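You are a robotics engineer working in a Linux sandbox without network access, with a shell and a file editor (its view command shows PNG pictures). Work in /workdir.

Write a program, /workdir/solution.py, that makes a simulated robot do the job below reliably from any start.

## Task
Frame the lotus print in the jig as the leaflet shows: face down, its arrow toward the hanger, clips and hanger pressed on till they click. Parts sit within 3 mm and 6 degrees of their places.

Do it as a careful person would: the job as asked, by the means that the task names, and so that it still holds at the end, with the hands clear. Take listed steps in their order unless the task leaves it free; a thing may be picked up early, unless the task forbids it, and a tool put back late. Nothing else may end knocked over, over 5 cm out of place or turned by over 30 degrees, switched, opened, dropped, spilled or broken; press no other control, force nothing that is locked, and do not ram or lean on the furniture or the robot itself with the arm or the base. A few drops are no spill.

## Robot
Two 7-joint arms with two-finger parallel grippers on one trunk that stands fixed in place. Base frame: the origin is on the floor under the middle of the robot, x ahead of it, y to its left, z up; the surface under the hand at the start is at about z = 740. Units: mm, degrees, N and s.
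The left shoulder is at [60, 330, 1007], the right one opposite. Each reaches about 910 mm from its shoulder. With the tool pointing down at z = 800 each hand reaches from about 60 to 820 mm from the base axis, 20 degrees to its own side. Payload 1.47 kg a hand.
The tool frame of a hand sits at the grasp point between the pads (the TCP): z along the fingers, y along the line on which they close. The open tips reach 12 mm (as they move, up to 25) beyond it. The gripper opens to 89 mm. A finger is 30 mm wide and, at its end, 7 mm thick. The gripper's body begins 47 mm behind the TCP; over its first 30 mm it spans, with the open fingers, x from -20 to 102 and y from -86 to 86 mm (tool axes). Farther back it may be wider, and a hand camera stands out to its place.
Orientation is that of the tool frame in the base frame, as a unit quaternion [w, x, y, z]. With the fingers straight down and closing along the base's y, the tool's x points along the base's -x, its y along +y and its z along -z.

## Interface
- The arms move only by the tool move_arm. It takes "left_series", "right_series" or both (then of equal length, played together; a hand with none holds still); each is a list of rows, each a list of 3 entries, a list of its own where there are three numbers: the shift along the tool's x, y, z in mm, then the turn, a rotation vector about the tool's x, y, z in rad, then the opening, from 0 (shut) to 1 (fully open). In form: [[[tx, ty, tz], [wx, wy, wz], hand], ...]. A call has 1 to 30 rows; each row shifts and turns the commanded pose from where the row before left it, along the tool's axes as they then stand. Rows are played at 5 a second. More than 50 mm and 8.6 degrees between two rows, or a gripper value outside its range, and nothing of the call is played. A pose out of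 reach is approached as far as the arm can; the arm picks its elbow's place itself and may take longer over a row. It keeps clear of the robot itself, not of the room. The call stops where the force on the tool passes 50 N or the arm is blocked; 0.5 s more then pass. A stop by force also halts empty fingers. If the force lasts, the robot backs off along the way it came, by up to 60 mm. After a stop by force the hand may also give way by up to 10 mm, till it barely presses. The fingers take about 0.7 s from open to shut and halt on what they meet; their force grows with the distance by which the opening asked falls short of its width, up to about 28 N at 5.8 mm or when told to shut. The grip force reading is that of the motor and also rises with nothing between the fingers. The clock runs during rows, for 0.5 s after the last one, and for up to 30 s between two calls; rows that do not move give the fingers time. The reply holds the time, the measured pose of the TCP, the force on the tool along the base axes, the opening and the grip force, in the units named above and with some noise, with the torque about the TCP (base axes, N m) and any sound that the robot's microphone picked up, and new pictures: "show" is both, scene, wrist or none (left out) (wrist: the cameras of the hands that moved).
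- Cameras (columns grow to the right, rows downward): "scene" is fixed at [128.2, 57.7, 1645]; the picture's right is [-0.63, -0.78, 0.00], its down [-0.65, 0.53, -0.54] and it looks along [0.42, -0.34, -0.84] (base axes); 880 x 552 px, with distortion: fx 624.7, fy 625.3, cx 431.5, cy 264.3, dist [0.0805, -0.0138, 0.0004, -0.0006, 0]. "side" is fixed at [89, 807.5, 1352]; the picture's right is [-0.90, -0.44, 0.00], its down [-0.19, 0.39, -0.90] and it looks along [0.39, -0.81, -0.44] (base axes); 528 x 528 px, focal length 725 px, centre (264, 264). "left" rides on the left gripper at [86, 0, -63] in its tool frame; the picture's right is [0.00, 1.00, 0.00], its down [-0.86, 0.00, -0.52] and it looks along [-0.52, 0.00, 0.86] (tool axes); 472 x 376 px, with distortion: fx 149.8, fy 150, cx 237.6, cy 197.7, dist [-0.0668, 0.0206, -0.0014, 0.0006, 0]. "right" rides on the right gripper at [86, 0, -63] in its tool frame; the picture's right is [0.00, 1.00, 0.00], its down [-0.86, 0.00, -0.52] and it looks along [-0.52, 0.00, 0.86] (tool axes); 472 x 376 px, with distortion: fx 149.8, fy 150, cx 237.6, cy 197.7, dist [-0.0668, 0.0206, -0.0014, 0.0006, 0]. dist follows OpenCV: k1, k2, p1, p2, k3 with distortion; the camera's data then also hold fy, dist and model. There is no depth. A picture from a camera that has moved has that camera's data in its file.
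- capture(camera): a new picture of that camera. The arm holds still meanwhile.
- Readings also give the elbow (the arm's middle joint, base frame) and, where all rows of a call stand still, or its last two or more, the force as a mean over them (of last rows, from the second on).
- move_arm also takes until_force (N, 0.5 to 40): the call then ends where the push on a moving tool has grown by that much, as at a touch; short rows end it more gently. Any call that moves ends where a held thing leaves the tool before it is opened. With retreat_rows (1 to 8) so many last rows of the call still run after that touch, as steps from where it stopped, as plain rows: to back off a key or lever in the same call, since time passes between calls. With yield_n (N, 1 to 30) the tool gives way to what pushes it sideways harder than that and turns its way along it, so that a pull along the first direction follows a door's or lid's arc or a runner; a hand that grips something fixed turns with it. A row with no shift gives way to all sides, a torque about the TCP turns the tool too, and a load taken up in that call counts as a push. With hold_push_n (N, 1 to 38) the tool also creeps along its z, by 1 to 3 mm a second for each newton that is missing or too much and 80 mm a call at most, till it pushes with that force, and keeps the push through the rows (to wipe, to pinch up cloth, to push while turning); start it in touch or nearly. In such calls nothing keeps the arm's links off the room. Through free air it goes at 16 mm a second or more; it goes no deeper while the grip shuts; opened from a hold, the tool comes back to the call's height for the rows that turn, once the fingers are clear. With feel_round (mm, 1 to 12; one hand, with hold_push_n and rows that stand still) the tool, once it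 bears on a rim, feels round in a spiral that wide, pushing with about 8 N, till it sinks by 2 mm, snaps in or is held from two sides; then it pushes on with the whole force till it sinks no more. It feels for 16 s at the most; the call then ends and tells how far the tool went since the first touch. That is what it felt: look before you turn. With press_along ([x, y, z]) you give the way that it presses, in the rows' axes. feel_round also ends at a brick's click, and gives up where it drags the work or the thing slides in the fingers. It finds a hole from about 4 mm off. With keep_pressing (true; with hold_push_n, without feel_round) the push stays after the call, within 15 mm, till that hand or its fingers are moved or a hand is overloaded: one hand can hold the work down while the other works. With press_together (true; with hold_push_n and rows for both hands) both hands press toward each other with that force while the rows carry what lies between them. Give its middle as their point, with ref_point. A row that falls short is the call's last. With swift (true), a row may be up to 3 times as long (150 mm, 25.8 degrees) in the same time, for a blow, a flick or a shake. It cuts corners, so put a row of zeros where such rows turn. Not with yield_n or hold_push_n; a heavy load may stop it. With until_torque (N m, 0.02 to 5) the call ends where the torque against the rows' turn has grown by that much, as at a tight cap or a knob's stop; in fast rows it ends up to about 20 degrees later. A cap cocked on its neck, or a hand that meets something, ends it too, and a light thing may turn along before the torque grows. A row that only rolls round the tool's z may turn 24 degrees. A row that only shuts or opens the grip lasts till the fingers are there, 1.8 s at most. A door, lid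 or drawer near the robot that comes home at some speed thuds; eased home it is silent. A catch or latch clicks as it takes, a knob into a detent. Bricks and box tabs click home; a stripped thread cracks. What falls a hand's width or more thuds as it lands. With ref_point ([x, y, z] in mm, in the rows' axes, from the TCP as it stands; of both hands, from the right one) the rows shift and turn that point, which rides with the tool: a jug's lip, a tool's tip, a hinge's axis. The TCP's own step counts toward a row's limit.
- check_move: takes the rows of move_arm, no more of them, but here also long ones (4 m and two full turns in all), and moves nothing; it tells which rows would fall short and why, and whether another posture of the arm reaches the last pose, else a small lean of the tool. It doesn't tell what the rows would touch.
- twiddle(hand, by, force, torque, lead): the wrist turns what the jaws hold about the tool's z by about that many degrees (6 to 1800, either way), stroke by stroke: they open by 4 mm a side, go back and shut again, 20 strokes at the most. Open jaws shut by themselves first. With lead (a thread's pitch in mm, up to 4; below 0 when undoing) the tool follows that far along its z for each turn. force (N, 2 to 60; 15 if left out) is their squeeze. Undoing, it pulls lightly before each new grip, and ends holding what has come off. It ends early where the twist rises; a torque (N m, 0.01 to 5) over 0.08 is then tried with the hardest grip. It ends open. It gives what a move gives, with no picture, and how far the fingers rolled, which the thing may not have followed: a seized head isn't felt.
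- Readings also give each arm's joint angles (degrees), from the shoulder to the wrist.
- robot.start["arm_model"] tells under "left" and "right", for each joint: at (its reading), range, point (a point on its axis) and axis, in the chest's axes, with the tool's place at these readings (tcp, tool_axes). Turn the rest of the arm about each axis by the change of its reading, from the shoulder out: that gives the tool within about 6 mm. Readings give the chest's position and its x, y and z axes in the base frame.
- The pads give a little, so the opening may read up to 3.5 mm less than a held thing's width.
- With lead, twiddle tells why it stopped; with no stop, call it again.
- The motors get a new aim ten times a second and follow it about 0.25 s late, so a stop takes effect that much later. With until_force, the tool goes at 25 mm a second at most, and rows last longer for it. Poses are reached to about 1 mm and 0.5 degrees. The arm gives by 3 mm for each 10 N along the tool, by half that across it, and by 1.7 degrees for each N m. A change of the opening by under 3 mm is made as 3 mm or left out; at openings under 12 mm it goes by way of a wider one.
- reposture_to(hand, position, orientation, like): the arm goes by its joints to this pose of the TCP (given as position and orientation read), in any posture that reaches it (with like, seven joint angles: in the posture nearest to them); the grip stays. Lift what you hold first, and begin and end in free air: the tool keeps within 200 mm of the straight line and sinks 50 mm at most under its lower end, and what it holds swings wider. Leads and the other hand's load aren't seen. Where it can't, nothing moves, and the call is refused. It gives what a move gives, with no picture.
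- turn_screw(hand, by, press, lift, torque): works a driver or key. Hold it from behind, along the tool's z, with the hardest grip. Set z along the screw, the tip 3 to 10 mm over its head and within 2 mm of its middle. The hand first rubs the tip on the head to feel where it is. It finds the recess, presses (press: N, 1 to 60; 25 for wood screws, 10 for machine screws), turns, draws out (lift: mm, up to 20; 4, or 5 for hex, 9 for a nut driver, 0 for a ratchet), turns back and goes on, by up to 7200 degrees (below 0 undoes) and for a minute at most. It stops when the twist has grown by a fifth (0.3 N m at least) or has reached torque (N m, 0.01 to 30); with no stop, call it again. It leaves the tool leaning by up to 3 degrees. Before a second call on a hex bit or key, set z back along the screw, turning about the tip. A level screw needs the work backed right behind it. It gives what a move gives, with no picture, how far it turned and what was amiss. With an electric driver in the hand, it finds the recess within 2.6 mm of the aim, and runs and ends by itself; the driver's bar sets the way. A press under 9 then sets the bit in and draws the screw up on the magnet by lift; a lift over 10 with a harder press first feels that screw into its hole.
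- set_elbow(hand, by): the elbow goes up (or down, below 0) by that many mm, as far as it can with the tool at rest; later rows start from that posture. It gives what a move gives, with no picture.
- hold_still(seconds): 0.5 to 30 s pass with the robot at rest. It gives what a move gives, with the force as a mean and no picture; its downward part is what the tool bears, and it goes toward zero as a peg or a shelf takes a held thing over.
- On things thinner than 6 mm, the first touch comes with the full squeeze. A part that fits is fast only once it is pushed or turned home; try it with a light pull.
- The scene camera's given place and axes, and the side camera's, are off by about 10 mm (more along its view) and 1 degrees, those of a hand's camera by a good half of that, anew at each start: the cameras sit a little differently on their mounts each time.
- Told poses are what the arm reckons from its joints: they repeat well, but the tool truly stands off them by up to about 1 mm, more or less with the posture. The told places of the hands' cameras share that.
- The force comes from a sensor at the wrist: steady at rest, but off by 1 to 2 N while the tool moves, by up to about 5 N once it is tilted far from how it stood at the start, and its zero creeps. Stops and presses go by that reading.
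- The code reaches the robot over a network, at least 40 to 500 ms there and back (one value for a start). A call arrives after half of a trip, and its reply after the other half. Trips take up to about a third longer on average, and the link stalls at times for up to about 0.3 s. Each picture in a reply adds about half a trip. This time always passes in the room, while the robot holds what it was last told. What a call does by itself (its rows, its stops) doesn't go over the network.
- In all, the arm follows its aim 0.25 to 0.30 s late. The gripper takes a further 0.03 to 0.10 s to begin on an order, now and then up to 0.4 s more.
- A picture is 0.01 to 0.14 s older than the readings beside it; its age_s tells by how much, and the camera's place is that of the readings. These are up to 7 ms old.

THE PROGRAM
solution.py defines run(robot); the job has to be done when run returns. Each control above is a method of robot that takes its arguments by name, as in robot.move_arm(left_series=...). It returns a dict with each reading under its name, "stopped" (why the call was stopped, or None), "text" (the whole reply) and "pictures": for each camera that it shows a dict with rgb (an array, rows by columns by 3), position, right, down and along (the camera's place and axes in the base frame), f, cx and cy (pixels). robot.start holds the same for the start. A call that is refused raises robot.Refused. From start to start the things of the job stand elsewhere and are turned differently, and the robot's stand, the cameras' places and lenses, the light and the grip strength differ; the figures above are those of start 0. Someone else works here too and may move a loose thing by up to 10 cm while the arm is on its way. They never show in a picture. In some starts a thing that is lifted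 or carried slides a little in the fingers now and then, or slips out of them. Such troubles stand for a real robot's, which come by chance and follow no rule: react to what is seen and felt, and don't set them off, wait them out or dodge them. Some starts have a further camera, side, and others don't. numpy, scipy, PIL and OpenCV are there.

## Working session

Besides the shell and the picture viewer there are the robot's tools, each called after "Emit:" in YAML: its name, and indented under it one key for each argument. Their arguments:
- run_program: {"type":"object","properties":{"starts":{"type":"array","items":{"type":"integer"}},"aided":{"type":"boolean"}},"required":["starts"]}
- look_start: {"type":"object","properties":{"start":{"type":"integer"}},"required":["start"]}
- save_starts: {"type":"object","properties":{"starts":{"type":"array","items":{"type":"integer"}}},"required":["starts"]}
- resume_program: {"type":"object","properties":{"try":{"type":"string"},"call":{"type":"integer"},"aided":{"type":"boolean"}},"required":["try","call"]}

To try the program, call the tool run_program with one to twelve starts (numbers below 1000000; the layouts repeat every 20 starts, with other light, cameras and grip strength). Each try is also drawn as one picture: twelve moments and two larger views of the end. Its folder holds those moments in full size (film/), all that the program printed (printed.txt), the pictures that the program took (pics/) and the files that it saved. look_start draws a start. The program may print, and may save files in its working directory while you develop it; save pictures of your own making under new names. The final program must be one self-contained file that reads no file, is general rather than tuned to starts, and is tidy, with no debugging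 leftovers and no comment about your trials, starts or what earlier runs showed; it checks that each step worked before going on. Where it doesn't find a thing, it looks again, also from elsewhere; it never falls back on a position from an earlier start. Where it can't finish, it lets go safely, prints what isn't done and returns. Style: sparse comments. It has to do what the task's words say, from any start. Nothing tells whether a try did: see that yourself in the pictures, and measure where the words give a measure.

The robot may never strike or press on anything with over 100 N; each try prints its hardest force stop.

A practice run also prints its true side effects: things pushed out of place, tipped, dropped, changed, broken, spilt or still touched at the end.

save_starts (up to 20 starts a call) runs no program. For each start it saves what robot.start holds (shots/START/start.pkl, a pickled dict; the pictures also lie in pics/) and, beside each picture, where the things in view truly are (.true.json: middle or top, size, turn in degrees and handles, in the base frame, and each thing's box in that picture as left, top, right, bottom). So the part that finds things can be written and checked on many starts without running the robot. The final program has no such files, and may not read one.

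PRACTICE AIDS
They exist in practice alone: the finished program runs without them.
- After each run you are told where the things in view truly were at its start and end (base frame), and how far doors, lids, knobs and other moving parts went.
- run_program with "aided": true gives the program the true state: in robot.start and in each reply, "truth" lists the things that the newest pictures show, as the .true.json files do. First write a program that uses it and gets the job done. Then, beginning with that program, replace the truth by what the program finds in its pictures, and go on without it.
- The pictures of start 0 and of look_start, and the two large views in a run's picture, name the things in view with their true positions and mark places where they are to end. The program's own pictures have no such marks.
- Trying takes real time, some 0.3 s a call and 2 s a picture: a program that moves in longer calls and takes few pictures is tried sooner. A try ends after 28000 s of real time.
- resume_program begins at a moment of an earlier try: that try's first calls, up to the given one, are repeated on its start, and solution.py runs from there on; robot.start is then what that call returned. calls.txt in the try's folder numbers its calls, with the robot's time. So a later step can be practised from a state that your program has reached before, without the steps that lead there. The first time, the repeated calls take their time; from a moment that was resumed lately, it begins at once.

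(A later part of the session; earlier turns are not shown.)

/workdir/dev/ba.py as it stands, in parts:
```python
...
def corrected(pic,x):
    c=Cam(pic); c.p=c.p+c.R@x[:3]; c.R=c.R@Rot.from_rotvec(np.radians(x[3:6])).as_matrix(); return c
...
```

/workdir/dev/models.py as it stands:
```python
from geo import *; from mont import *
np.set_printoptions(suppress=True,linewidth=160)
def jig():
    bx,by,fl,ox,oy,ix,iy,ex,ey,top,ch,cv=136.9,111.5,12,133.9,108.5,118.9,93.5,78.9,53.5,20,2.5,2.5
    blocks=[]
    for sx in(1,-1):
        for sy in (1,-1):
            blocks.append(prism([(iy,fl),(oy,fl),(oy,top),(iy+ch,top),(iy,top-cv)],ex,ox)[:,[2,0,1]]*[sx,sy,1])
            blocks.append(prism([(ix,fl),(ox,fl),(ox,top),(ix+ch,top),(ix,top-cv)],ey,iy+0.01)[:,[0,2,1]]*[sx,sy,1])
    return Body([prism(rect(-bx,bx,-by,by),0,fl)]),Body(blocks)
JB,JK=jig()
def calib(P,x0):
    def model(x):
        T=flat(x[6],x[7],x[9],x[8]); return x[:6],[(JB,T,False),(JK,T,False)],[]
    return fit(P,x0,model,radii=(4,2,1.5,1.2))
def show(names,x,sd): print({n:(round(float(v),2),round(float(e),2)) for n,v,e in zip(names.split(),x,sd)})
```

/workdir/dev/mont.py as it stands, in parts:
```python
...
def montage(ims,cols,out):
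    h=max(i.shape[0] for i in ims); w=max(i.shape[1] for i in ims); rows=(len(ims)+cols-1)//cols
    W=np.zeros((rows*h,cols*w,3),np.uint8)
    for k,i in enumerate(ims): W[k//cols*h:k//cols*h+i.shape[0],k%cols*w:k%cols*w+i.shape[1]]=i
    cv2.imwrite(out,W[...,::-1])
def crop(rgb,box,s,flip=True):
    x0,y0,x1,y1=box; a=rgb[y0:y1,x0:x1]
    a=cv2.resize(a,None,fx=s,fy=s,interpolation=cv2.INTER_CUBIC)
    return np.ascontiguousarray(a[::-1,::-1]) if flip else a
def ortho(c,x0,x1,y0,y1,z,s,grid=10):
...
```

```bash
cd /workdir; sed -n 150,400p v/all_truth.txt | grep -v "frame bar\|window mount\|clear pane\|lotus print" 
```

```text
    red dovetail key [389.0, -634.0, 750.0] [18.0, 12.0, 12.0] 34.0 30 [739.0, 760.0] 
    red dovetail key [451.0, -629.0, 754.0] [18.0, 12.0, 12.0] 178.0 0 [748.0, 760.0] 
    red dovetail key [483.0, -589.0, 754.0] [18.0, 12.0, 12.0] -34.0 0 [748.0, 760.0] 
    red dovetail key [533.0, -613.0, 754.0] [18.0, 12.0, 12.0] 51.0 0 [748.0, 760.0] 
START 9 ['left.png', 'right.png', 'scene.png', 'side.png']
    black frame clip [310.0, -603.0, 755.0] [14.0, 31.0, 14.0] -99.0 0 [748.0, 762.0] 
    black frame clip [374.0, -525.0, 755.0] [14.0, 31.0, 14.0] -93.0 0 [748.0, 762.0] 
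    black frame clip [376.0, -478.0, 755.0] [14.0, 31.0, 14.0] -93.0 0 [748.0, 762.0] 
    brown backing board [512.0, -556.0, 811.0] [127.0, 178.0, 4.0] 172.0 90 [748.0, 875.0] 
    green framing jig [458.0, -290.0, 750.0] [223.0, 274.0, 20.0] -90.0 0 [740.0, 760.0] 
    red dovetail key [316.0, -569.0, 754.0] [18.0, 12.0, 12.0] -3.0 0 [748.0, 760.0] 
    red dovetail key [393.0, -612.0, 754.0] [18.0, 12.0, 12.0] -104.0 0 [748.0, 760.0] 
    red dovetail key [415.0, -515.0, 754.0] [18.0, 12.0, 12.0] -67.0 0 [748.0, 760.0] 
    red dovetail key [451.0, -435.0, 746.0] [18.0, 12.0, 12.0] 173.0 0 [740.0, 752.0] 
START 10 ['left.png', 'right.png', 'scene.png', 'side.png']
    black frame clip [378.0, -522.0, 755.0] [14.0, 31.0, 14.0] 72.0 0 [748.0, 762.0] 
    black frame clip [477.0, -318.0, 746.0] [14.0, 31.0, 14.0] -24.0 90 [737.0, 755.0] 
    black frame clip [552.0, -328.0, 746.0] [14.0, 31.0, 14.0] -9.0 90 [737.0, 755.0] 
    brown backing board [568.0, -435.0, 811.0] [127.0, 178.0, 4.0] 175.0 90 [748.0, 875.0] 
    green framing jig [508.0, -190.0, 750.0] [223.0, 274.0, 20.0] -90.0 0 [740.0, 760.0] 
    red dovetail key [338.0, -367.0, 746.0] [18.0, 12.0, 12.0] -13.0 0 [740.0, 752.0] 
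    red dovetail key [373.0, -459.0, 754.0] [18.0, 12.0, 12.0] 0.0 0 [748.0, 760.0] 
    red dovetail key [378.0, -380.0, 754.0] [18.0, 12.0, 12.0] 121.0 0 [748.0, 760.0] 
    red dovetail key [406.0, -416.0, 754.0] [18.0, 12.0, 12.0] 6.0 0 [748.0, 760.0] 
START 11 ['left.png', 'right.png', 'scene.png', 'side.png']
    black frame clip [420.0, -437.0, 755.0] [14.0, 31.0, 14.0] 157.0 0 [748.0, 762.0] 
    black frame clip [554.0, -342.0, 755.0] [14.0, 31.0, 14.0] -32.0 0 [748.0, 762.0] 
    black frame clip [626.0, -343.0, 755.0] [14.0, 31.0, 14.0] -58.0 0 [748.0, 762.0] 
    brown backing board [618.0, -435.0, 811.0] [127.0, 178.0, 4.0] 177.0 90 [748.0, 875.0] 
    green framing jig [558.0, -190.0, 750.0] [223.0, 274.0, 20.0] -90.0 0 [740.0, 760.0] 
    red dovetail key [384.0, -482.0, 749.0] [18.0, 12.0, 12.0] -14.0 90 [740.0, 758.0] 
    red dovetail key [400.0, -529.0, 754.0] [18.0, 12.0, 12.0] -109.0 0 [748.0, 760.0] 
    red dovetail key [495.0, -524.0, 754.0] [18.0, 12.0, 12.0] -106.0 0 [748.0, 760.0] 
    red dovetail key [498.0, -476.0, 754.0] [18.0, 12.0, 12.0] -136.0 0 [748.0, 760.0] 
START 12 ['left.png', 'right.png', 'scene.png', 'side.png']
    black frame clip [362.0, -505.0, 755.0] [14.0, 31.0, 14.0] -152.0 0 [748.0, 762.0] 
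    black frame clip [402.0, -363.0, 746.0] [14.0, 31.0, 14.0] 21.0 90 [737.0, 755.0] 
    black frame clip [422.0, -532.0, 755.0] [14.0, 31.0, 14.0] -57.0 0 [748.0, 762.0] 
    brown backing board [552.0, -483.0, 811.0] [127.0, 178.0, 4.0] 177.0 90 [748.0, 875.0] 
    green framing jig [508.0, -240.0, 750.0] [223.0, 274.0, 20.0] -90.0 0 [740.0, 760.0] 
    red dovetail key [377.0, -423.0, 754.0] [18.0, 12.0, 12.0] 156.0 0 [748.0, 760.0] 
    red dovetail key [443.0, -454.0, 754.0] [18.0, 12.0, 12.0] -147.0 0 [748.0, 760.0] 
    red dovetail key [503.0, -508.0, 754.0] [18.0, 12.0, 12.0] -164.0 0 [748.0, 760.0] 
    red dovetail key [534.0, -377.0, 746.0] [18.0, 12.0, 12.0] -16.0 90 [740.0, 752.0] 
START 13 ['left.png', 'right.png', 'scene.png', 'side.png']
    black frame clip [288.0, -437.0, 747.0] [14.0, 31.0, 14.0] 166.0 0 [740.0, 754.0] 
    black frame clip [392.0, -416.0, 755.0] [14.0, 31.0, 14.0] 99.0 0 [748.0, 762.0] 
    black frame clip [551.0, -360.0, 747.0] [14.0, 31.0, 14.0] 77.0 180 [740.0, 754.0] 
    brown backing board [518.0, -485.0, 811.0] [127.0, 178.0, 4.0] 172.0 90 [748.0, 875.0] 
    green framing jig [458.0, -240.0, 750.0] [223.0, 274.0, 20.0] -90.0 0 [740.0, 760.0] 
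    red dovetail key [282.0, -586.0, 746.0] [18.0, 12.0, 12.0] 97.0 90 [740.0, 752.0] 
    red dovetail key [291.0, -478.0, 750.0] [18.0, 12.0, 12.0] 141.0 36 [739.0, 762.0] 
    red dovetail key [382.0, -496.0, 754.0] [18.0, 12.0, 12.0] -21.0 0 [748.0, 760.0] 
    red dovetail key [522.0, -449.0, 754.0] [18.0, 12.0, 12.0] 7.0 0 [748.0, 760.0] 
START 14 ['left.png', 'right.png', 'scene.png', 'side.png']
    black frame clip [420.0, -587.0, 755.0] [14.0, 31.0, 14.0] -152.0 0 [748.0, 762.0] 
    black frame clip [437.0, -521.0, 755.0] [14.0, 31.0, 14.0] -55.0 0 [748.0, 762.0] 
    black frame clip [479.0, -462.0, 755.0] [14.0, 31.0, 14.0] -90.0 0 [748.0, 762.0] 
    brown backing board [618.0, -485.0, 811.0] [127.0, 178.0, 4.0] 173.0 90 [748.0, 875.0] 
    green framing jig [558.0, -240.0, 750.0] [223.0, 274.0, 20.0] -90.0 0 [740.0, 760.0] 
    red dovetail key [382.0, -512.0, 749.0] [18.0, 12.0, 12.0] -4.0 90 [740.0, 758.0] 
    red dovetail key [433.0, -427.0, 754.0] [18.0, 12.0, 12.0] 3.0 0 [748.0, 760.0] 
    red dovetail key [468.0, -401.0, 754.0] [18.0, 12.0, 12.0] 4.0 0 [748.0, 760.0] 
    red dovetail key [527.0, -577.0, 754.0] [18.0, 12.0, 12.0] -135.0 0 [748.0, 760.0] 
START 15 ['left.png', 'right.png', 'scene.png', 'side.png']
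    black frame clip [438.0, -411.0, 755.0] [14.0, 31.0, 14.0] 160.0 0 [748.0, 762.0] 
    black frame clip [481.0, -337.0, 755.0] [14.0, 31.0, 14.0] 64.0 0 [748.0, 762.0] 
    black frame clip [562.0, -339.0, 755.0] [14.0, 31.0, 14.0] 3.0 0 [748.0, 762.0] 
    brown backing board [568.0, -435.0, 811.0] [127.0, 178.0, 4.0] -179.0 90 [748.0, 875.0] 
    green framing jig [508.0, -190.0, 750.0] [223.0, 274.0, 20.0] -90.0 0 [740.0, 760.0] 
    red dovetail key [341.0, -403.0, 750.0] [18.0, 12.0, 12.0] -36.0 35 [739.0, 761.0] 
    red dovetail key [373.0, -348.0, 754.0] [18.0, 12.0, 12.0] 46.0 0 [748.0, 760.0] 
    red dovetail key [430.0, -467.0, 754.0] [18.0, 12.0, 12.0] -149.0 0 [748.0, 760.0] 
    red dovetail key [571.0, -403.0, 754.0] [18.0, 12.0, 12.0] -95.0 0 [748.0, 760.0] 
START 16 ['left.png', 'right.png', 'scene.png', 'side.png']
    black frame clip [420.0, -474.0, 746.0] [14.0, 31.0, 14.0] 66.0 90 [737.0, 755.0] 
    black frame clip [591.0, -573.0, 755.0] [14.0, 31.0, 14.0] -104.0 0 [748.0, 762.0] 
    black frame clip [661.0, -373.0, 746.0] [14.0, 31.0, 14.0] -4.0 90 [737.0, 755.0] 
    brown backing board [668.0, -485.0, 811.0] [127.0, 178.0, 4.0] 174.0 90 [748.0, 875.0] 
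    green framing jig [608.0, -240.0, 750.0] [223.0, 274.0, 20.0] -90.0 0 [740.0, 760.0] 
    red dovetail key [434.0, -585.0, 749.0] [18.0, 12.0, 12.0] -11.0 90 [740.0, 758.0] 
    red dovetail key [474.0, -463.0, 754.0] [18.0, 12.0, 12.0] 90.0 0 [748.0, 760.0] 
    red dovetail key [602.0, -450.0, 754.0] [18.0, 12.0, 12.0] 36.0 0 [748.0, 760.0] 
    red dovetail key [608.0, -374.0, 746.0] [18.0, 12.0, 12.0] -180.0 90 [740.0, 752.0] 
START 17 ['left.png', 'right.png', 'scene.png', 'side.png']
    black frame clip [456.0, -543.0, 755.0] [14.0, 31.0, 14.0] 88.0 0 [748.0, 762.0] 
    black frame clip [532.0, -526.0, 755.0] [14.0, 31.0, 14.0] 142.0 0 [748.0, 762.0] 
    black frame clip [630.0, -342.0, 755.0] [14.0, 31.0, 14.0] 1.0 0 [748.0, 762.0] 
    brown backing board [675.0, -444.0, 811.0] [127.0, 178.0, 4.0] 174.0 90 [748.0, 875.0] 
    green framing jig [608.0, -190.0, 750.0] [223.0, 274.0, 20.0] -90.0 0 [740.0, 760.0] 
    red dovetail key [533.0, -400.0, 754.0] [18.0, 12.0, 12.0] -6.0 0 [748.0, 760.0] 
    red dovetail key [553.0, -436.0, 754.0] [18.0, 12.0, 12.0] 136.0 0 [748.0, 760.0] 
    red dovetail key [590.0, -355.0, 754.0] [18.0, 12.0, 12.0] 162.0 0 [748.0, 760.0] 
    red dovetail key [600.0, -527.0, 754.0] [18.0, 12.0, 12.0] 68.0 0 [748.0, 760.0] 
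START 18 ['left.png', 'right.png', 'scene.png', 'side.png']
    black frame clip [289.0, -385.0, 747.0] [14.0, 31.0, 14.0] -5.0 0 [740.0, 754.0] 
    black frame clip [324.0, -445.0, 755.0] [14.0, 31.0, 14.0] -80.0 0 [748.0, 762.0] 
    black frame clip [326.0, -516.0, 755.0] [14.0, 31.0, 14.0] 2.0 0 [748.0, 762.0] 
    brown backing board [518.0, -485.0, 811.0] [127.0, 178.0, 4.0] 173.0 90 [748.0, 875.0] 
    green framing jig [458.0, -240.0, 750.0] [223.0, 274.0, 20.0] -90.0 0 [740.0, 760.0] 
    red dovetail key [290.0, -515.0, 750.0] [18.0, 12.0, 12.0] -1.0 37 [739.0, 760.0] 
    red dovetail key [373.0, -367.0, 746.0] [18.0, 12.0, 12.0] -4.0 180 [740.0, 752.0] 
    red dovetail key [391.0, -458.0, 754.0] [18.0, 12.0, 12.0] 22.0 0 [748.0, 760.0] 
    red dovetail key [533.0, -450.0, 754.0] [18.0, 12.0, 12.0] 56.0 0 [748.0, 760.0] 
START 19 ['left.png', 'right.png', 'scene.png', 'side.png']
    black frame clip [335.0, -473.0, 747.0] [14.0, 31.0, 14.0] 170.0 0 [740.0, 754.0] 
    black frame clip [340.0, -432.0, 755.0] [14.0, 31.0, 14.0] 72.0 0 [748.0, 762.0] 
    black frame clip [501.0, -456.0, 755.0] [14.0, 31.0, 14.0] -103.0 0 [748.0, 762.0] 
    brown backing board [565.0, -488.0, 811.0] [127.0, 178.0, 4.0] 170.0 90 [748.0, 875.0] 
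    green framing jig [508.0, -240.0, 750.0] [223.0, 274.0, 20.0] -90.0 0 [740.0, 760.0] 
    red dovetail key [403.0, -447.0, 754.0] [18.0, 12.0, 12.0] -2.0 0 [748.0, 760.0] 
    red dovetail key [493.0, -517.0, 754.0] [18.0, 12.0, 12.0] -90.0 0 [748.0, 760.0] 
    red dovetail key [495.0, -384.0, 746.0] [18.0, 12.0, 12.0] 180.0 90 [740.0, 752.0] 
    red dovetail key [532.0, -385.0, 746.0] [18.0, 12.0, 12.0] -76.0 90 [740.0, 752.0] 
```

View /workdir/start0/pics/000_scene.png

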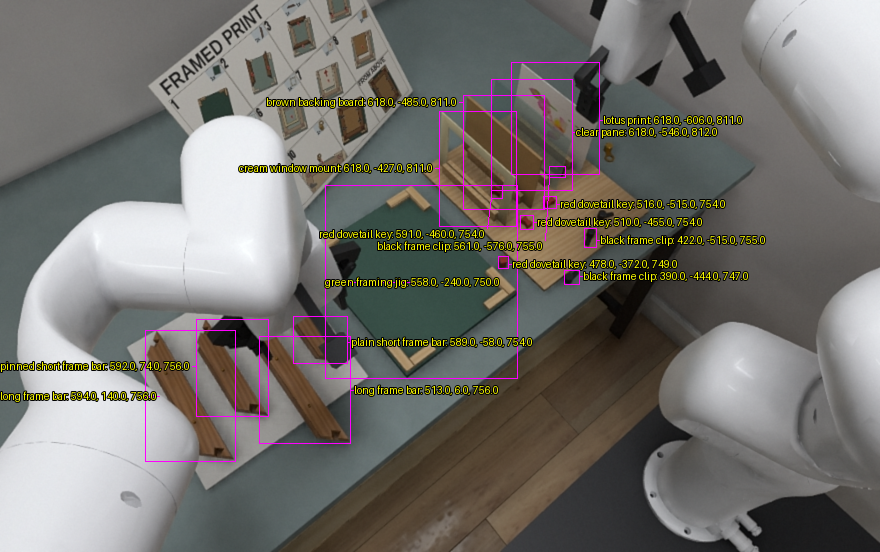

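View /workdir/v/scenes0.png

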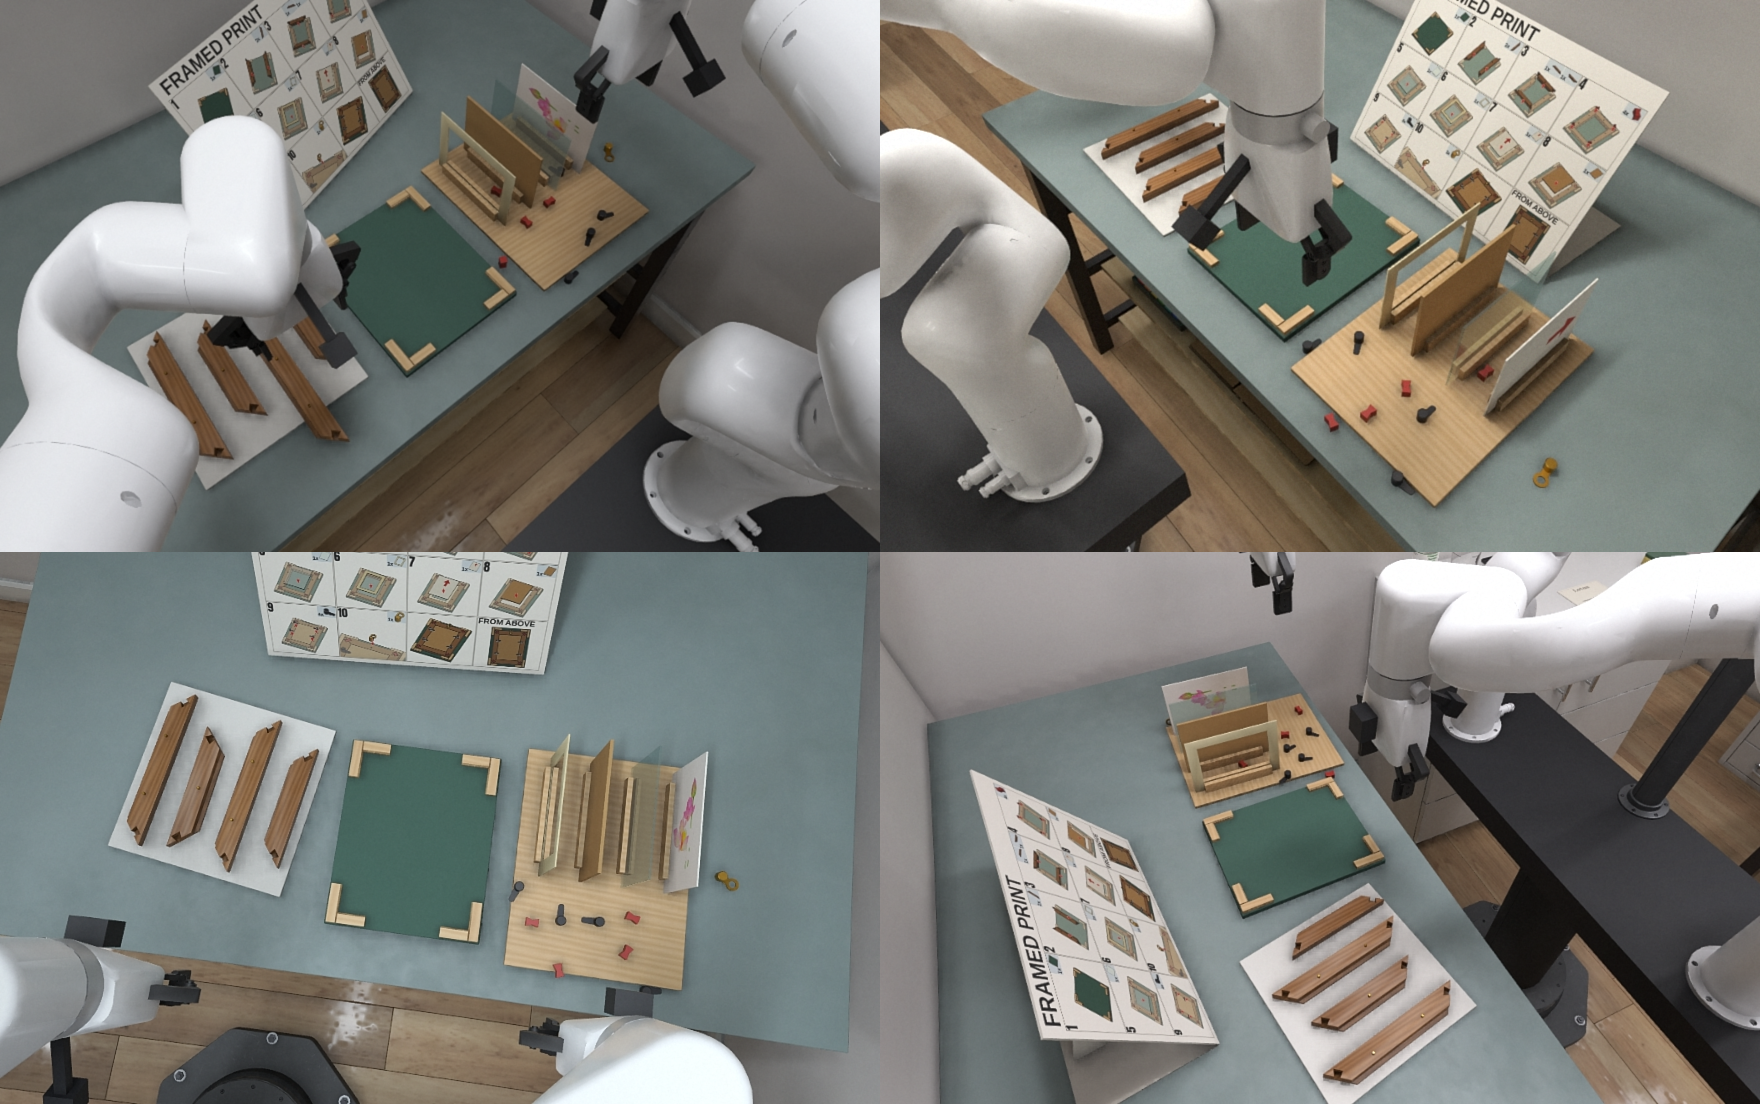

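```bash
cd /workdir; cat dev/m_small.py dev/m_bar.py dev/e1.py; python3 -c "
import pickle,sys
sys.path.insert(0,'dev')
from mont import *
for r in ('003_start1','004_start1','005_start2'):
    S=pickle.load(open(f'runs/{r}/shots.pkl','rb'))
    print(r,[(i,s['tag'],s['cam']) for i,s in enumerate(S)])
S=pickle.load(open('runs/003_start1/shots.pkl','rb'))
montage([np.ascontiguousarray(s['rgb'][::-1,::-1]) for s in S if s['cam']=='right'][:20],4,'v/a.png')
"
```

```text
from models import *
S=pickle.load(open('/workdir/runs/004_start1/shots.pkl','rb')); K=np.array([-3.0,-7.2,3.8,-0.42,-0.17,0.1])
S2=pickle.load(open('/workdir/runs/003_start1/shots.pkl','rb'))
P=[s for s in S if s['tag']=='bars']+[s for s in S2 if s['tag']=='bars'][:5]
def bar(L):
    w,lip=28,34
    return Body([prism([(-L+w,w),(L-w,w),(L-lip,lip),(-L+lip,lip)],0,4), prism([(-L,0),(L,0),(L-w,w),(-L+w,w)],0,16)],(150,100,65))
B=[bar(117.9),bar(92.5),bar(117.9),bar(92.5)]
X0=np.array([[507,93.5,-3.5],[503.5,28.7,-3.6],[499.2,-37,-3.5],[495,-103,-3.6]])
ims=[]
for i,bi,px in ((1,2,-44),(6,2,-44),(9,2,-44),(5,1,0),(10,2,-44),(3,2,44)):
    def model(x):
        Ts=[flat(*X0[j,:2],746,X0[j,2])@TF(t=(0,-17,0)) for j in range(4)]
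        T=flat(x[0],x[1],x[3],x[2])@TF(t=(0,-17,0))
        return K,[(B[bi],T,False)],[(B[j],Ts[j]) for j in range(4) if j!=bi]
    x,sd=fit([P[i]],[*X0[bi],746.5],model,radii=(3,2,1.5,1.2),gap=1.5,quiet=True)
    T=model(x)[1][0][1]; c=corrected(P[i],K)
    U=T@TF(t=(0,0,16))
    c.p=ap(np.linalg.inv(U),c.p); c.R=U[:3,:3].T@c.R; print(c.p.round(0))
    im=ortho(c,px-8,px+8,6,22,0,18,grid=2); ims.append(im)
R=[s for s in S if s['tag']=='rack']; Q=[s for s in S2 if s['tag'] in('parts','hanger')]
for p,pt in ((Q[0],(438,-475,753)),(Q[3],(434,-482,753)),(R[5],(342,-647,747)),(R[6],(342,-647,747)),(R[6],(430,-578,753)),(R[5],(430,-578,753)),(Q[4],(493,-748,745)),(R[4],(493,-748,745)),(R[5],(493,-748,745)),(R[2],(493,-748,745)),(Q[1],(334,-534,746)),(Q[2],(396,-431,746))):
    c=corrected(p,K); u,v=c.project(np.array(pt,float)).astype(int); a=crop(p['rgb'],(max(u-24,0),max(v-24,0),u+24,v+24),6); ims.append((255*(a/255.)**0.7).astype(np.uint8))
montage(ims,6,'/workdir/v/a.png')
montage([crop(R[0]['rgb'],(80,60,400,290),2.8),crop(R[1]['rgb'],(100,100,420,330),2.8),crop(R[2]['rgb'],(80,60,400,290),2.8),crop([s for s in S if s['tag']=='jig'][9]['rgb'],(20,0,340,230),2.8)],2,'/workdir/v/b.png')
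from models import *
S=pickle.load(open('/workdir/runs/004_start1/shots.pkl','rb')); P=[s for s in S if s['tag']=='jig']
x,sd=calib(P,[-3.28,-6.49,2.63,-0.24,-0.13,-0.07,508,-290,0,740]); print(x.round(2),sd.round(2)); K=x[:6]
for sub in (P[:6],P[6:],P[::3]): print(calib(sub,x)[0].round(2))
S2=pickle.load(open('/workdir/runs/003_start1/shots.pkl','rb'))
P=[s for s in S if s['tag']=='bars']+[s for s in S2 if s['tag']=='bars'][:5]
def bar(L,g,pins):
    w,lip,lh,pc,pw,pe,pd,pz,px,py,pr,ph=g
    out=[prism([(-L+w,w),(L-w,w),(L-lip,lip),(-L+lip,lip)],0,lh), prism([(-L,0),(L,0),(L-w,w),(-L+w,w)],0,pz)]
    m=unit([-1,1]); n=unit([-1,-1]); c=np.array([L,0])+m*pc
    A,B,C,D=c-m*pw,c-m*pe+n*pd,c+m*pe+n*pd,c+m*pw
    for s in(1,-1):
        out+= [prism(np.array([(L,0),A,B,(B[0],0)])*[s,1],pz,16),prism(np.array([(B[0],0),B,C,(C[0],w),(0,w),(0,0)])*[s,1],pz,16),prism(np.array([C,D,(L-w,w)])*[s,1],pz,16)]
    return Body(out,(150,100,65)),[Body([prism(disc(p*px,py,pr,12),16,16+ph)],(150,100,65)) for p in pins]
def model(x):
    items=[]
    for i,(L,pins) in enumerate(((117.9,(1,-1)),(92.5,(0,)),(117.9,(1,-1)),(92.5,()))):
        T=flat(x[3*i],x[3*i+1],x[12],x[3*i+2])@TF(t=(0,-17,0)); b,ps=bar(L,x[13:],pins)
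        if i: items+=[(b,T,False)]+[(p,T,False) for p in ps]
    return K,items,[]
x0=[507,93.5,-3,503,27.5,-3,499,-38.5,-3,496,-104.5,-3,746,28,34,5,20,4.3,6.8,9.7,4,42,14,2,5]
x,sd=fit(P,x0,model,radii=(3,2,1.5,1.2),gap=1.5)
print(x[:13].round(2)); show('w lip lh pc pw pe pd pz px py pr ph',x[13:],sd[13:])
k,items,_=model(x); ims=[]
for i,bi,pt in ((1,2,(-90,14,16)),(6,2,(-90,14,16)),(9,2,(-90,14,16)),(0,5,(-70,14,16)),(11,5,(-70,14,16)),(10,5,(-70,14,16)),(2,5,(70,14,16)),(4,5,(70,14,16))):
    c=corrected(P[i],k); u,v=c.project(ap(items[bi][1],np.array(pt))).astype(int); ims.append(overlay(c,[(a,b,True) for a,b,_ in items],(u-45,v-45,u+45,v+45),5))
montage(ims,4,'/workdir/v/a.png')
def run(robot):
    b=Bot(robot)
    T={t['name']:np.array(t['centre']) for t in robot.start['truth']}
    b.go('left',[400,400,1000],down(0))
    J=T['green framing jig']
    cp,cR=b.pose('right')
    def mv(p,R=None,o=0.2,step=45,**kw):
        nonlocal cp,cR
        R=cR if R is None else R; p=np.array(p,float)
        rows=b.rows('right',p,R,o,step,(cp,cR)); b.r=robot.move_arm(right_series=rows,**kw); d=p-cp; cp,cR=p,R
        q,Q=b.pose('right'); print(d.round(1),'err',(q-p).round(2),np.degrees(Rot.from_matrix(Q@R.T).as_rotvec()).round(2),b.r['time_s'],b.r['right_ft_force'],b.r['stopped'] and b.r['text'][:300])
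    mv([J[0],J[1],1000],down(40))
    mv([J[0],J[1],820])
    for d in ([0,0,0],[0,0,0],[.3,0,0],[.3,0,0],[.3,0,0],[.3,0,0],[-.3,0,0],[-.3,0,0],[-.3,0,0],[-.3,0,0],[0,.5,0],[0,.5,0],[0,-.5,0],[0,-.5,0],[0,0,-1],[0,0,-1],[0,0,-5],[0,0,5],[0,0,-5],[0,0,-20],[0,0,20],[20,0,0],[-20,0,0],[0,20,0],[0,-20,0],[0,0,-20]):
        mv(cp+d)
    mv([J[0],J[1],770],step=1,until_force=2)
    for i in range(2):
        b.r=robot.hold_still(seconds=0.5); print(b.r['right_position'],b.r['right_ft_force'])
    cp,cR=b.pose('right')
    for i in range(6): mv(cp+[0,0,-0.5])
    mv(cp+[0,0,10])
    b.r=robot.move_arm(right_series=[[[0,0,0],[0,0,0],0.2]]*10,hold_push_n=5); print(b.r['text'])
    cp,cR=b.pose('right')
    mv(cp+[0,0,10])
    print(robot.check_move(right_series=[[[-400,0,0],[0,0,0],0.2]]))
    b.save()
003_start1 [(0, 'leaf', 'right'), (1, 'leaf', 'right'), (2, 'leaf', 'right'), (3, 'leaf', 'right'), (4, 'leaf', 'right'), (5, 'leaf', 'right'), (6, 'leaf', 'right'), (7, 'leaf', 'right'), (8, 'leaf', 'right'), (9, 'leaf', 'right'), (10, 'leaf', 'right'), (11, 'parts', 'right'), (12, 'parts', 'right'), (13, 'parts', 'right'), (14, 'parts', 'right'), (15, 'hanger', 'right'), (16, 'bars', 'right'), (17, 'bars', 'right'), (18, 'bars', 'right'), (19, 'bars', 'right'), (20, 'bars', 'right'), (21, 'bars', 'right'), (22, 'bars', 'right'), (23, 'touch', 'right'), (24, 'touch', 'right'), (25, 'touch', 'right'), (26, 'touch', 'right'), (27, 'touch', 'right'), (28, 'touch', 'right')]
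004_start1 [(0, 'jig', 'right'), (1, 'jig', 'right'), (2, 'jig', 'right'), (3, 'jig', 'right'), (4, 'jig', 'right'), (5, 'jig', 'right'), (6, 'jig', 'right'), (7, 'jig', 'right'), (8, 'jig', 'right'), (9, 'jig', 'right'), (10, 'jig', 'right'), (11, 'jig', 'right'), (12, 'x', 'right'), (13, 'fing', 'right'), (14, 'fing', 'right'), (15, 'fing', 'right'), (16, 'fing', 'right'), (17, 'fing', 'right'), (18, 'fing', 'right'), (19, 'fing', 'right'), (20, 'fing', 'right'), (21, 'bars', 'right'), (22, 'bars', 'right'), (23, 'bars', 'right'), (24, 'bars', 'right'), (25, 'bars', 'right'), (26, 'bars', 'right'), (27, 'bars', 'right'), (28, 'x', 'right'), (29, 'rack', 'right'), (30, 'rack', 'right'), (31, 'rack', 'right'), (32, 'rack', 'right'), (33, 'rack', 'right'), (34, 'rack', 'right'), (35, 'rack', 'right'), (36, 'side', 'left'), (37, 'side', 'left'), (38, 'side', 'left'), (39, 'side', 'left'), (40, 'side', 'left'), (41, 'side', 'left'), (42, 'side', 'left'), (43, 'side', 'left')]
005_start2 []
```

View /workdir/v/a.png

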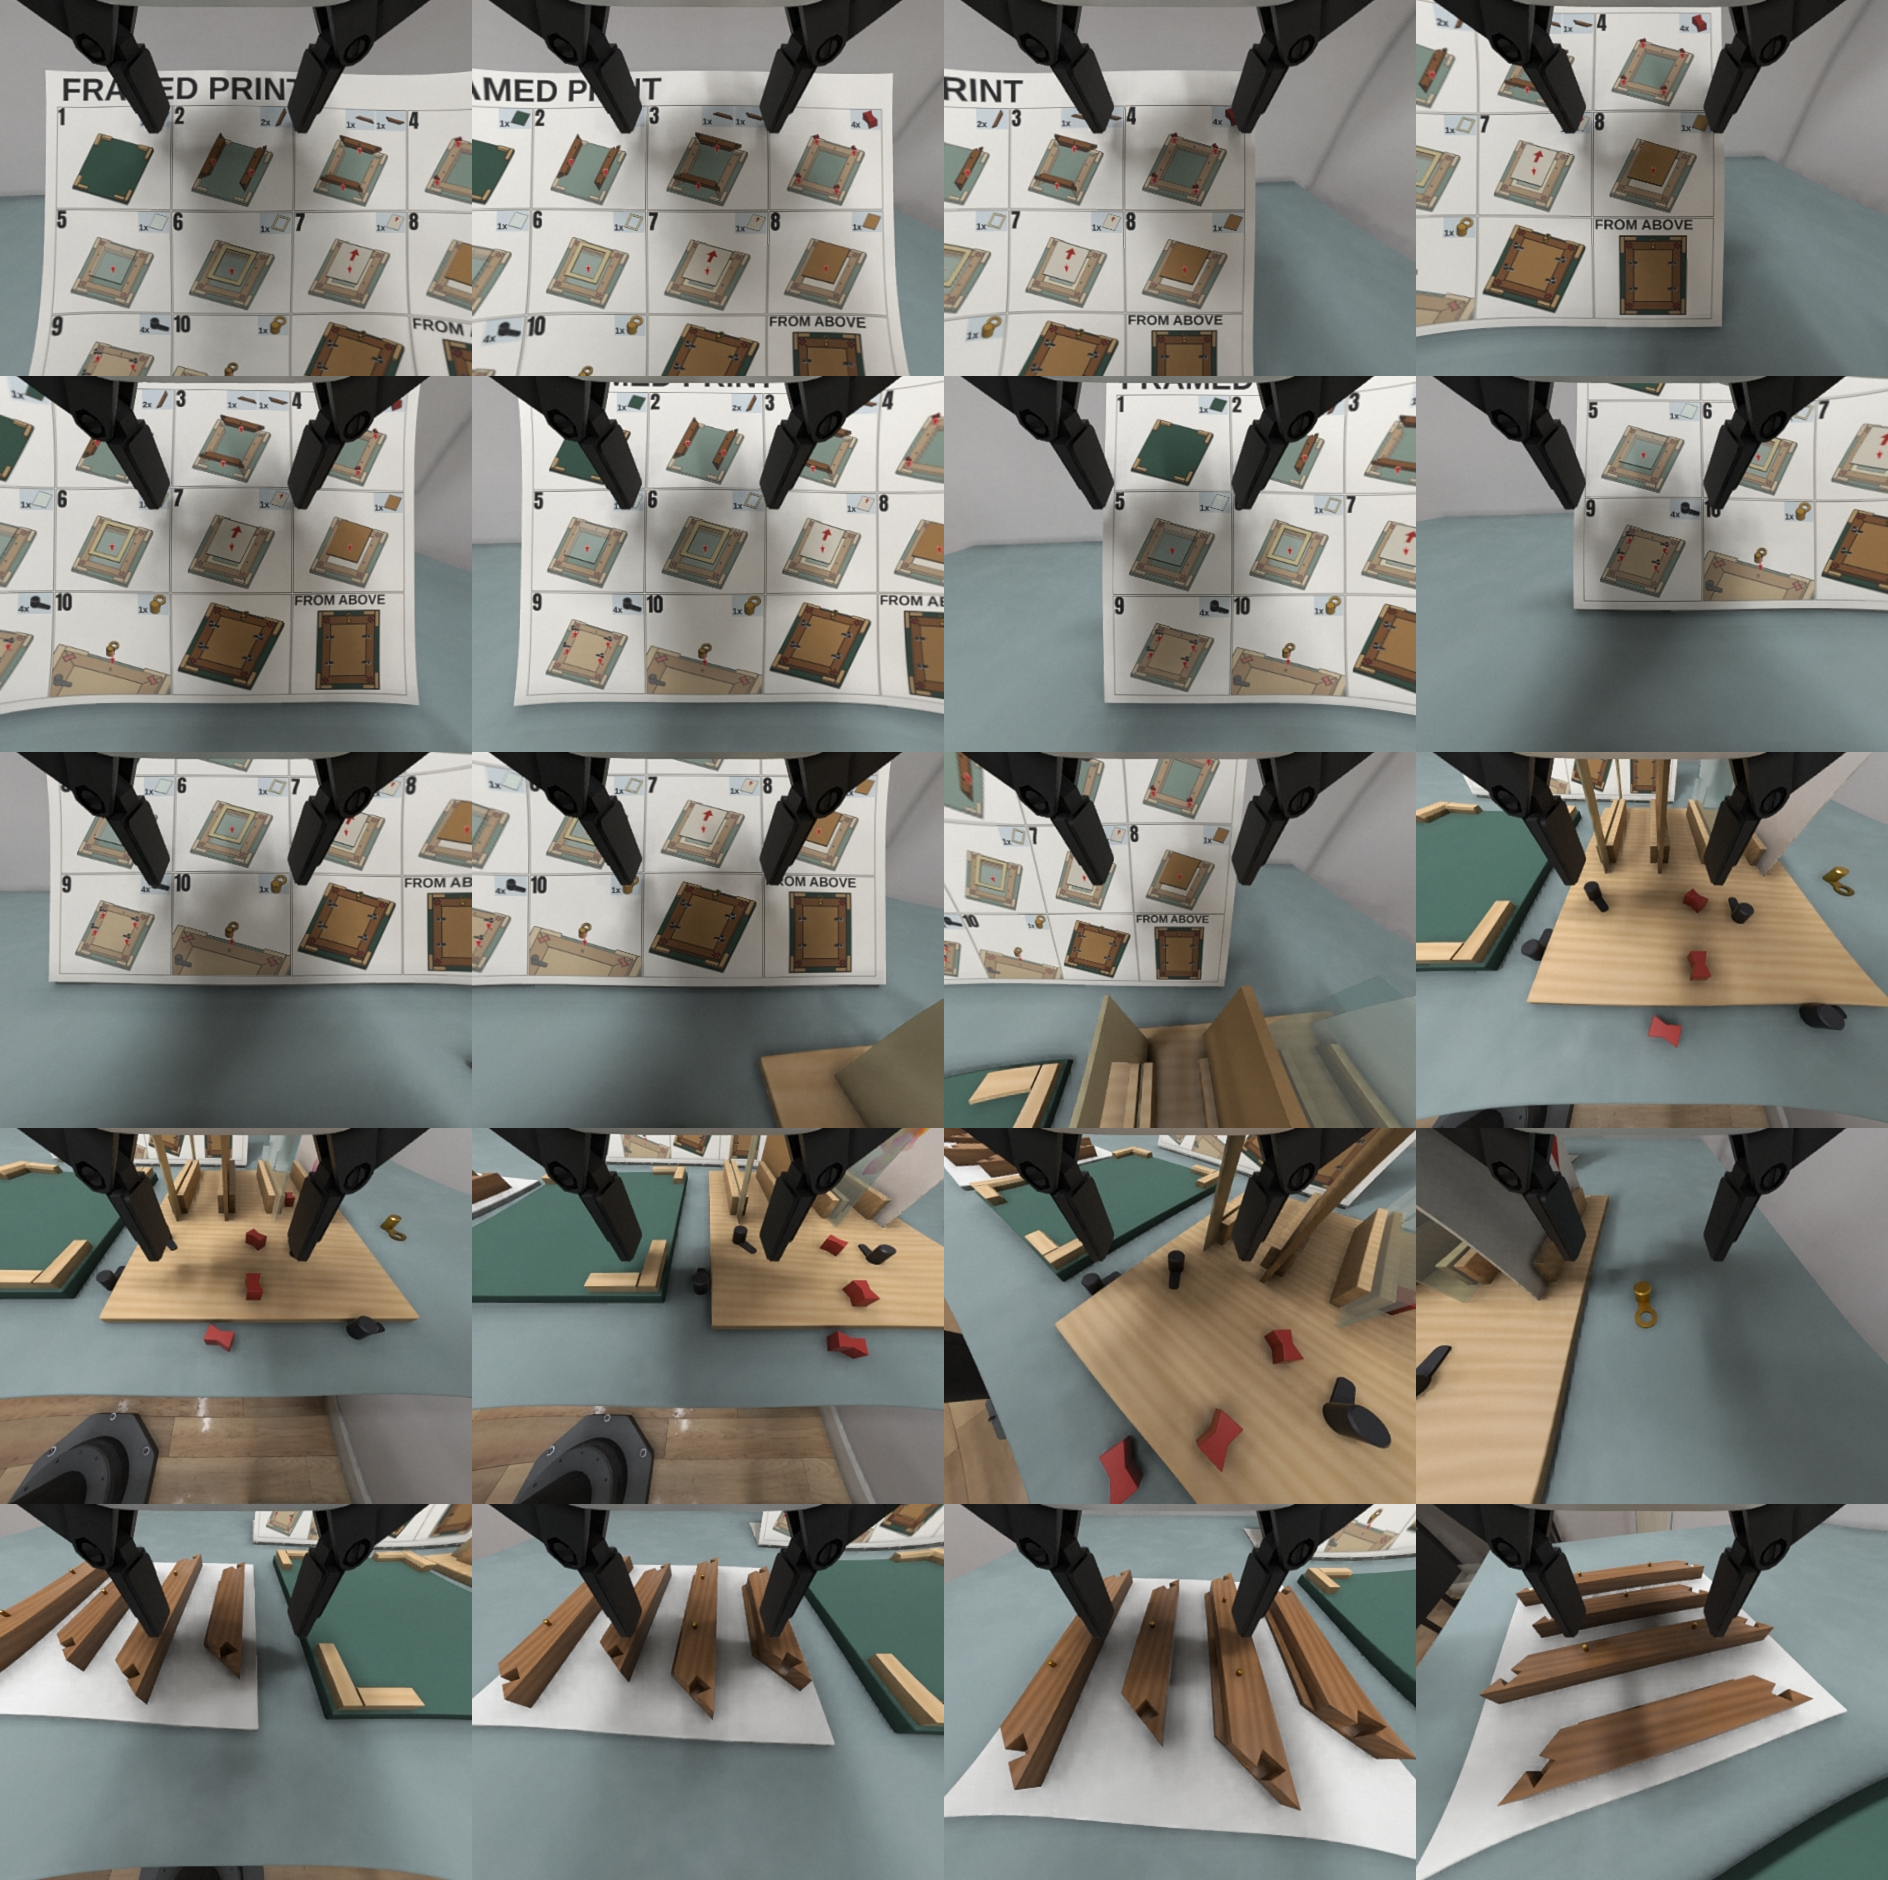

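```bash
cd /workdir; cat > dev/m_rack.py <<'E'
from models import *
S=pickle.load(open('/workdir/runs/004_start1/shots.pkl','rb')); K=np.array([-3.0,-7.2,3.8,-0.42,-0.17,0.1])
R=[s for s in S if s['tag']=='rack']
print({k:v for k,v in R[0].items() if k not in('rgb','reading','truth')}); print(R[0]['reading'])
for p in R: print(np.round(p['position']),np.round(p['along'],2))
montage([ortho(corrected(R[0],K),340,680,-700,-410,748,2.4,20),ortho(corrected(R[0],K),340,680,-700,-410,768,2.4,20),crop(R[5]['rgb'],(60,100,410,376),2),crop(R[3]['rgb'],(60,20,410,296),2)],2,'/workdir/v/a.png')
E
cd dev; python3 m_rack.py; cat ../shots/1/pics/000_scene.true.json | head -c 1500
```

```text
{'position': array([ 541.5, -399.3, 1000.3]), 'right': array([ 1.    ,  0.0028, -0.0059]), 'down': array([ 0.0054, -0.8565,  0.516 ]), 'along': array([-0.0037, -0.516 , -0.8565]), 'f': 149.8, 'cx': 237.6, 'cy': 197.7, 'fy': 150.0, 'dist': array([-0.0668,  0.0206, -0.0014,  0.0006,  0.    ]), 'model': 'radial', 'age_s': 0.03, 'tag': 'rack', 'cam': 'right'}
{'stopped': None, 'time_s': 78.4, 'left_position': [399.4, 399.9, 999.7], 'left_orientation': [0.0, -0.001, 1.0, 0.001], 'left_ft_force': [0.2, -0.4, 0.1], 'left_moment': [0.05, 0.02, 0.0], 'left_grip_width': 88.7, 'left_finger_force': 0.1, 'left_joint angles': [28.9, -31.2, -33.8, 135.2, -17.7, 72.2, -175.2], 'left_elbow': [-26.0, 411.1, 1279.9], 'right_position': [541.8, -486.6, 936.6], 'right_orientation': [-0.003, 0.706, 0.708, -0.003], 'right_ft_force': [0.5, -0.1, 0.1], 'right_moment': [-0.01, 0.06, -0.01], 'right_grip_width': 88.7, 'right_finger_force': 0.1, 'right_joint angles': [-143.4, -16.5, 120.5, 110.6, 15.9, 62.2, -119.7], 'right_elbow': [174.0, -302.0, 1280.1], "right joints allow a turn about the tool's z of": [330.0, -60.0], 'chest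 position': [0.1, 0.0, 1007.2], 'chest axes': [[1.0, 0.0001, -0.0001], [-0.0001, 1.0, 0.0001], [0.0001, -0.0001, 1.0]], 'truth': [{'name': 'green framing jig', 'centre': [508.0, -290.0, 750.0], 'size': [223.0, 274.0, 20.0], 'yaw': -90.0, 'tilt': 0, 'foot_top_z': [740.0, 760.0]}, {'name': 'long frame bar', 'centre': [506.0, 93.0, 756.0], 'size': [236.0, 34.0, 21.0], 'yaw': -3.0, 'tilt': 0, 'foot_top_z': [746.0, 767.0]}, {'name': 'pinned short frame bar', 'centre': [502.0, 27.0, 756.0], 'size': [185.0, 34.0, 21.0], 'yaw': -3.0, 'tilt': 0, 'foot_top_z': [746.0, 767.0]}, {'name': 'long frame bar', 'centre': [498.0, -39.0, 756.0], 'size': [236.0, 34.0, 21.0], 'yaw': -3.0, 'tilt': 0, 'foot_top_z': [746.0, 767.0]}, {'name': 'plain short frame bar', 'centre': [495.0, -105.0, 754.0], 'size': [185.0, 34.0, 16.0], 'yaw': -3.0, 'tilt': 0, 'foot_top_z': [746.0, 762.0]}, {'name': 'clear pane', 'centre': [568.0, -597.0, 812.0], 'size': [127.0, 178.0, 3.0], 'yaw': 90.0, 'tilt': 92, 'foot_top_z': [748.0, 875.0]}, {'name': 'cream window mount', 'centre': [568.0, -477.0, 811.0], 'size': [127.0, 178.0, 2.0], 'yaw': 90.0, 'tilt': 92, 'foot_top_z': [748.0, 875.0]}, {'name': 'lotus print', 'centre': [568.0, -657.0, 811.0], 'size': [127.0, 178.0, 2.0], 'yaw': 90.0, 'tilt': 92, 'foot_top_z': [748.0, 875.0]}, {'name': 'brown backing board', 'centre': [568.0, -535.0, 811.0], 'size': [127.0, 178.0, 4.0], 'yaw': 174.0, 'tilt': 90, 'foot_top_z': [748.0, 875.0]}, {'name': 'red dovetail key', 'centre': [434.0, -566.0, 754.0], 'size': [18.0, 12.0, 12.0], 'yaw': 43.0, 'tilt': 0, 'foot_top_z': [748.0, 760.0]}, {'name': 'red dovetail key', 'centre': [527.0, -619.0, 754.0], 'size': [18.0, 12.0, 12.0], 'yaw': -1.0, 'tilt': 0, 'foot_top_z': [748.0, 760.0]}, {'name': 'red dovetail key', 'centre': [373.0, -559.0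, 754.0], 'size': [18.0, 12.0, 12.0], 'yaw': 0.0, 'tilt': 0, 'foot_top_z': [748.0, 760.0]}, {'name': 'red dovetail key', 'centre': [334.0, -534.0, 746.0], 'size': [18.0, 12.0, 12.0], 'yaw': -109.0, 'tilt': 0, 'foot_top_z': [740.0, 752.0]}, {'name': 'black frame clip', 'centre': [396.0, -431.0, 747.0], 'size': [14.0, 31.0, 14.0], 'yaw': -90.0, 'tilt': 0, 'foot_top_z': [740.0, 754.0]}, {'name': 'black frame clip', 'centre': [438.0, -475.0, 755.0], 'size': [14.0, 31.0, 14.0], 'yaw': 126.0, 'tilt': 0, 'foot_top_z': [748.0, 762.0]}, {'name': 'black frame clip', 'centre': [342.0, -647.0, 747.0], 'size': [14.0, 31.0, 14.0], 'yaw': -172.0, 'tilt': 0, 'foot_top_z': [740.0, 754.0]}]}
[ 542. -399. 1000.] [-0.   -0.52 -0.86]
[ 700. -519. 1011.] [-0.44  0.   -0.9 ]
[ 560. -720. 1012.] [ 0.    0.44 -0.9 ]
[ 400. -560. 1010.] [ 0.43  0.08 -0.9 ]
[ 330. -560.  902.] [ 0.51  0.09 -0.86]
[ 362. -640.  881.] [ 0.33  0.4  -0.86]
[ 379. -700.  861.] [ 0.01  0.52 -0.86]
{"time_s": 0.0, "things": [{"name": "green framing jig", "centre": [508.0, -290.0, 750.0], "size": [223.0, 274.0, 20.0], "yaw": -90.0, "tilt": 0, "foot_top_z": [740.0, 760.0], "box": [306, 172, 541, 343]}, {"name": "long frame bar", "centre": [506.0, 93.0, 756.0], "size": [236.0, 34.0, 21.0], "yaw": -3.0, "tilt": 0, "foot_top_z": [746.0, 767.0], "box": [221, 98, 340, 161]}, {"name": "pinned short frame bar", "centre": [502.0, 27.0, 756.0], "size": [185.0, 34.0, 21.0], "yaw": -3.0, "tilt": 0, "foot_top_z": [746.0, 767.0], "box": [255, 122, 346, 175]}, {"name": "long frame bar", "centre": [498.0, -39.0, 756.0], "size": [236.0, 34.0, 21.0], "yaw": -3.0, "tilt": 0, "foot_top_z": [746.0, 767.0], "box": [262, 146, 344, 203]}, {"name": "plain short frame bar", "centre": [495.0, -105.0, 754.0], "size": [185.0, 34.0, 16.0], "yaw": -3.0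, "tilt": 0, "foot_top_z": [746.0, 762.0], "box": [298, 174, 344, 216]}, {"name": "clear pane", "centre": [568.0, -597.0, 812.0], "size": [127.0, 178.0, 3.0], "yaw": 90.0, "tilt": 92, "foot_top_z": [748.0, 875.0], "box": [565, 252, 677, 386]}, {"name": "cream window mount", "centre": [568.0, -477.0, 811.0], "size": [127.0, 178.0, 2.0], "yaw": 90.0, "tilt": 92, "foot_top_z": [748.0, 875.0], "box": [499, 202, 601, 329]}, {"name": "lotus print", "centre": [568.0, -657.0, 811.0], "size": [127.0, 178.0, 2.0], "yaw": 90.0, "tilt": 92, "foot_top_z": [748.0, 875.0], "box": [602, 278, 720, 418]}, {"name": "brown backing board", "centre": [568.0, -535.0, 811.0], "
```

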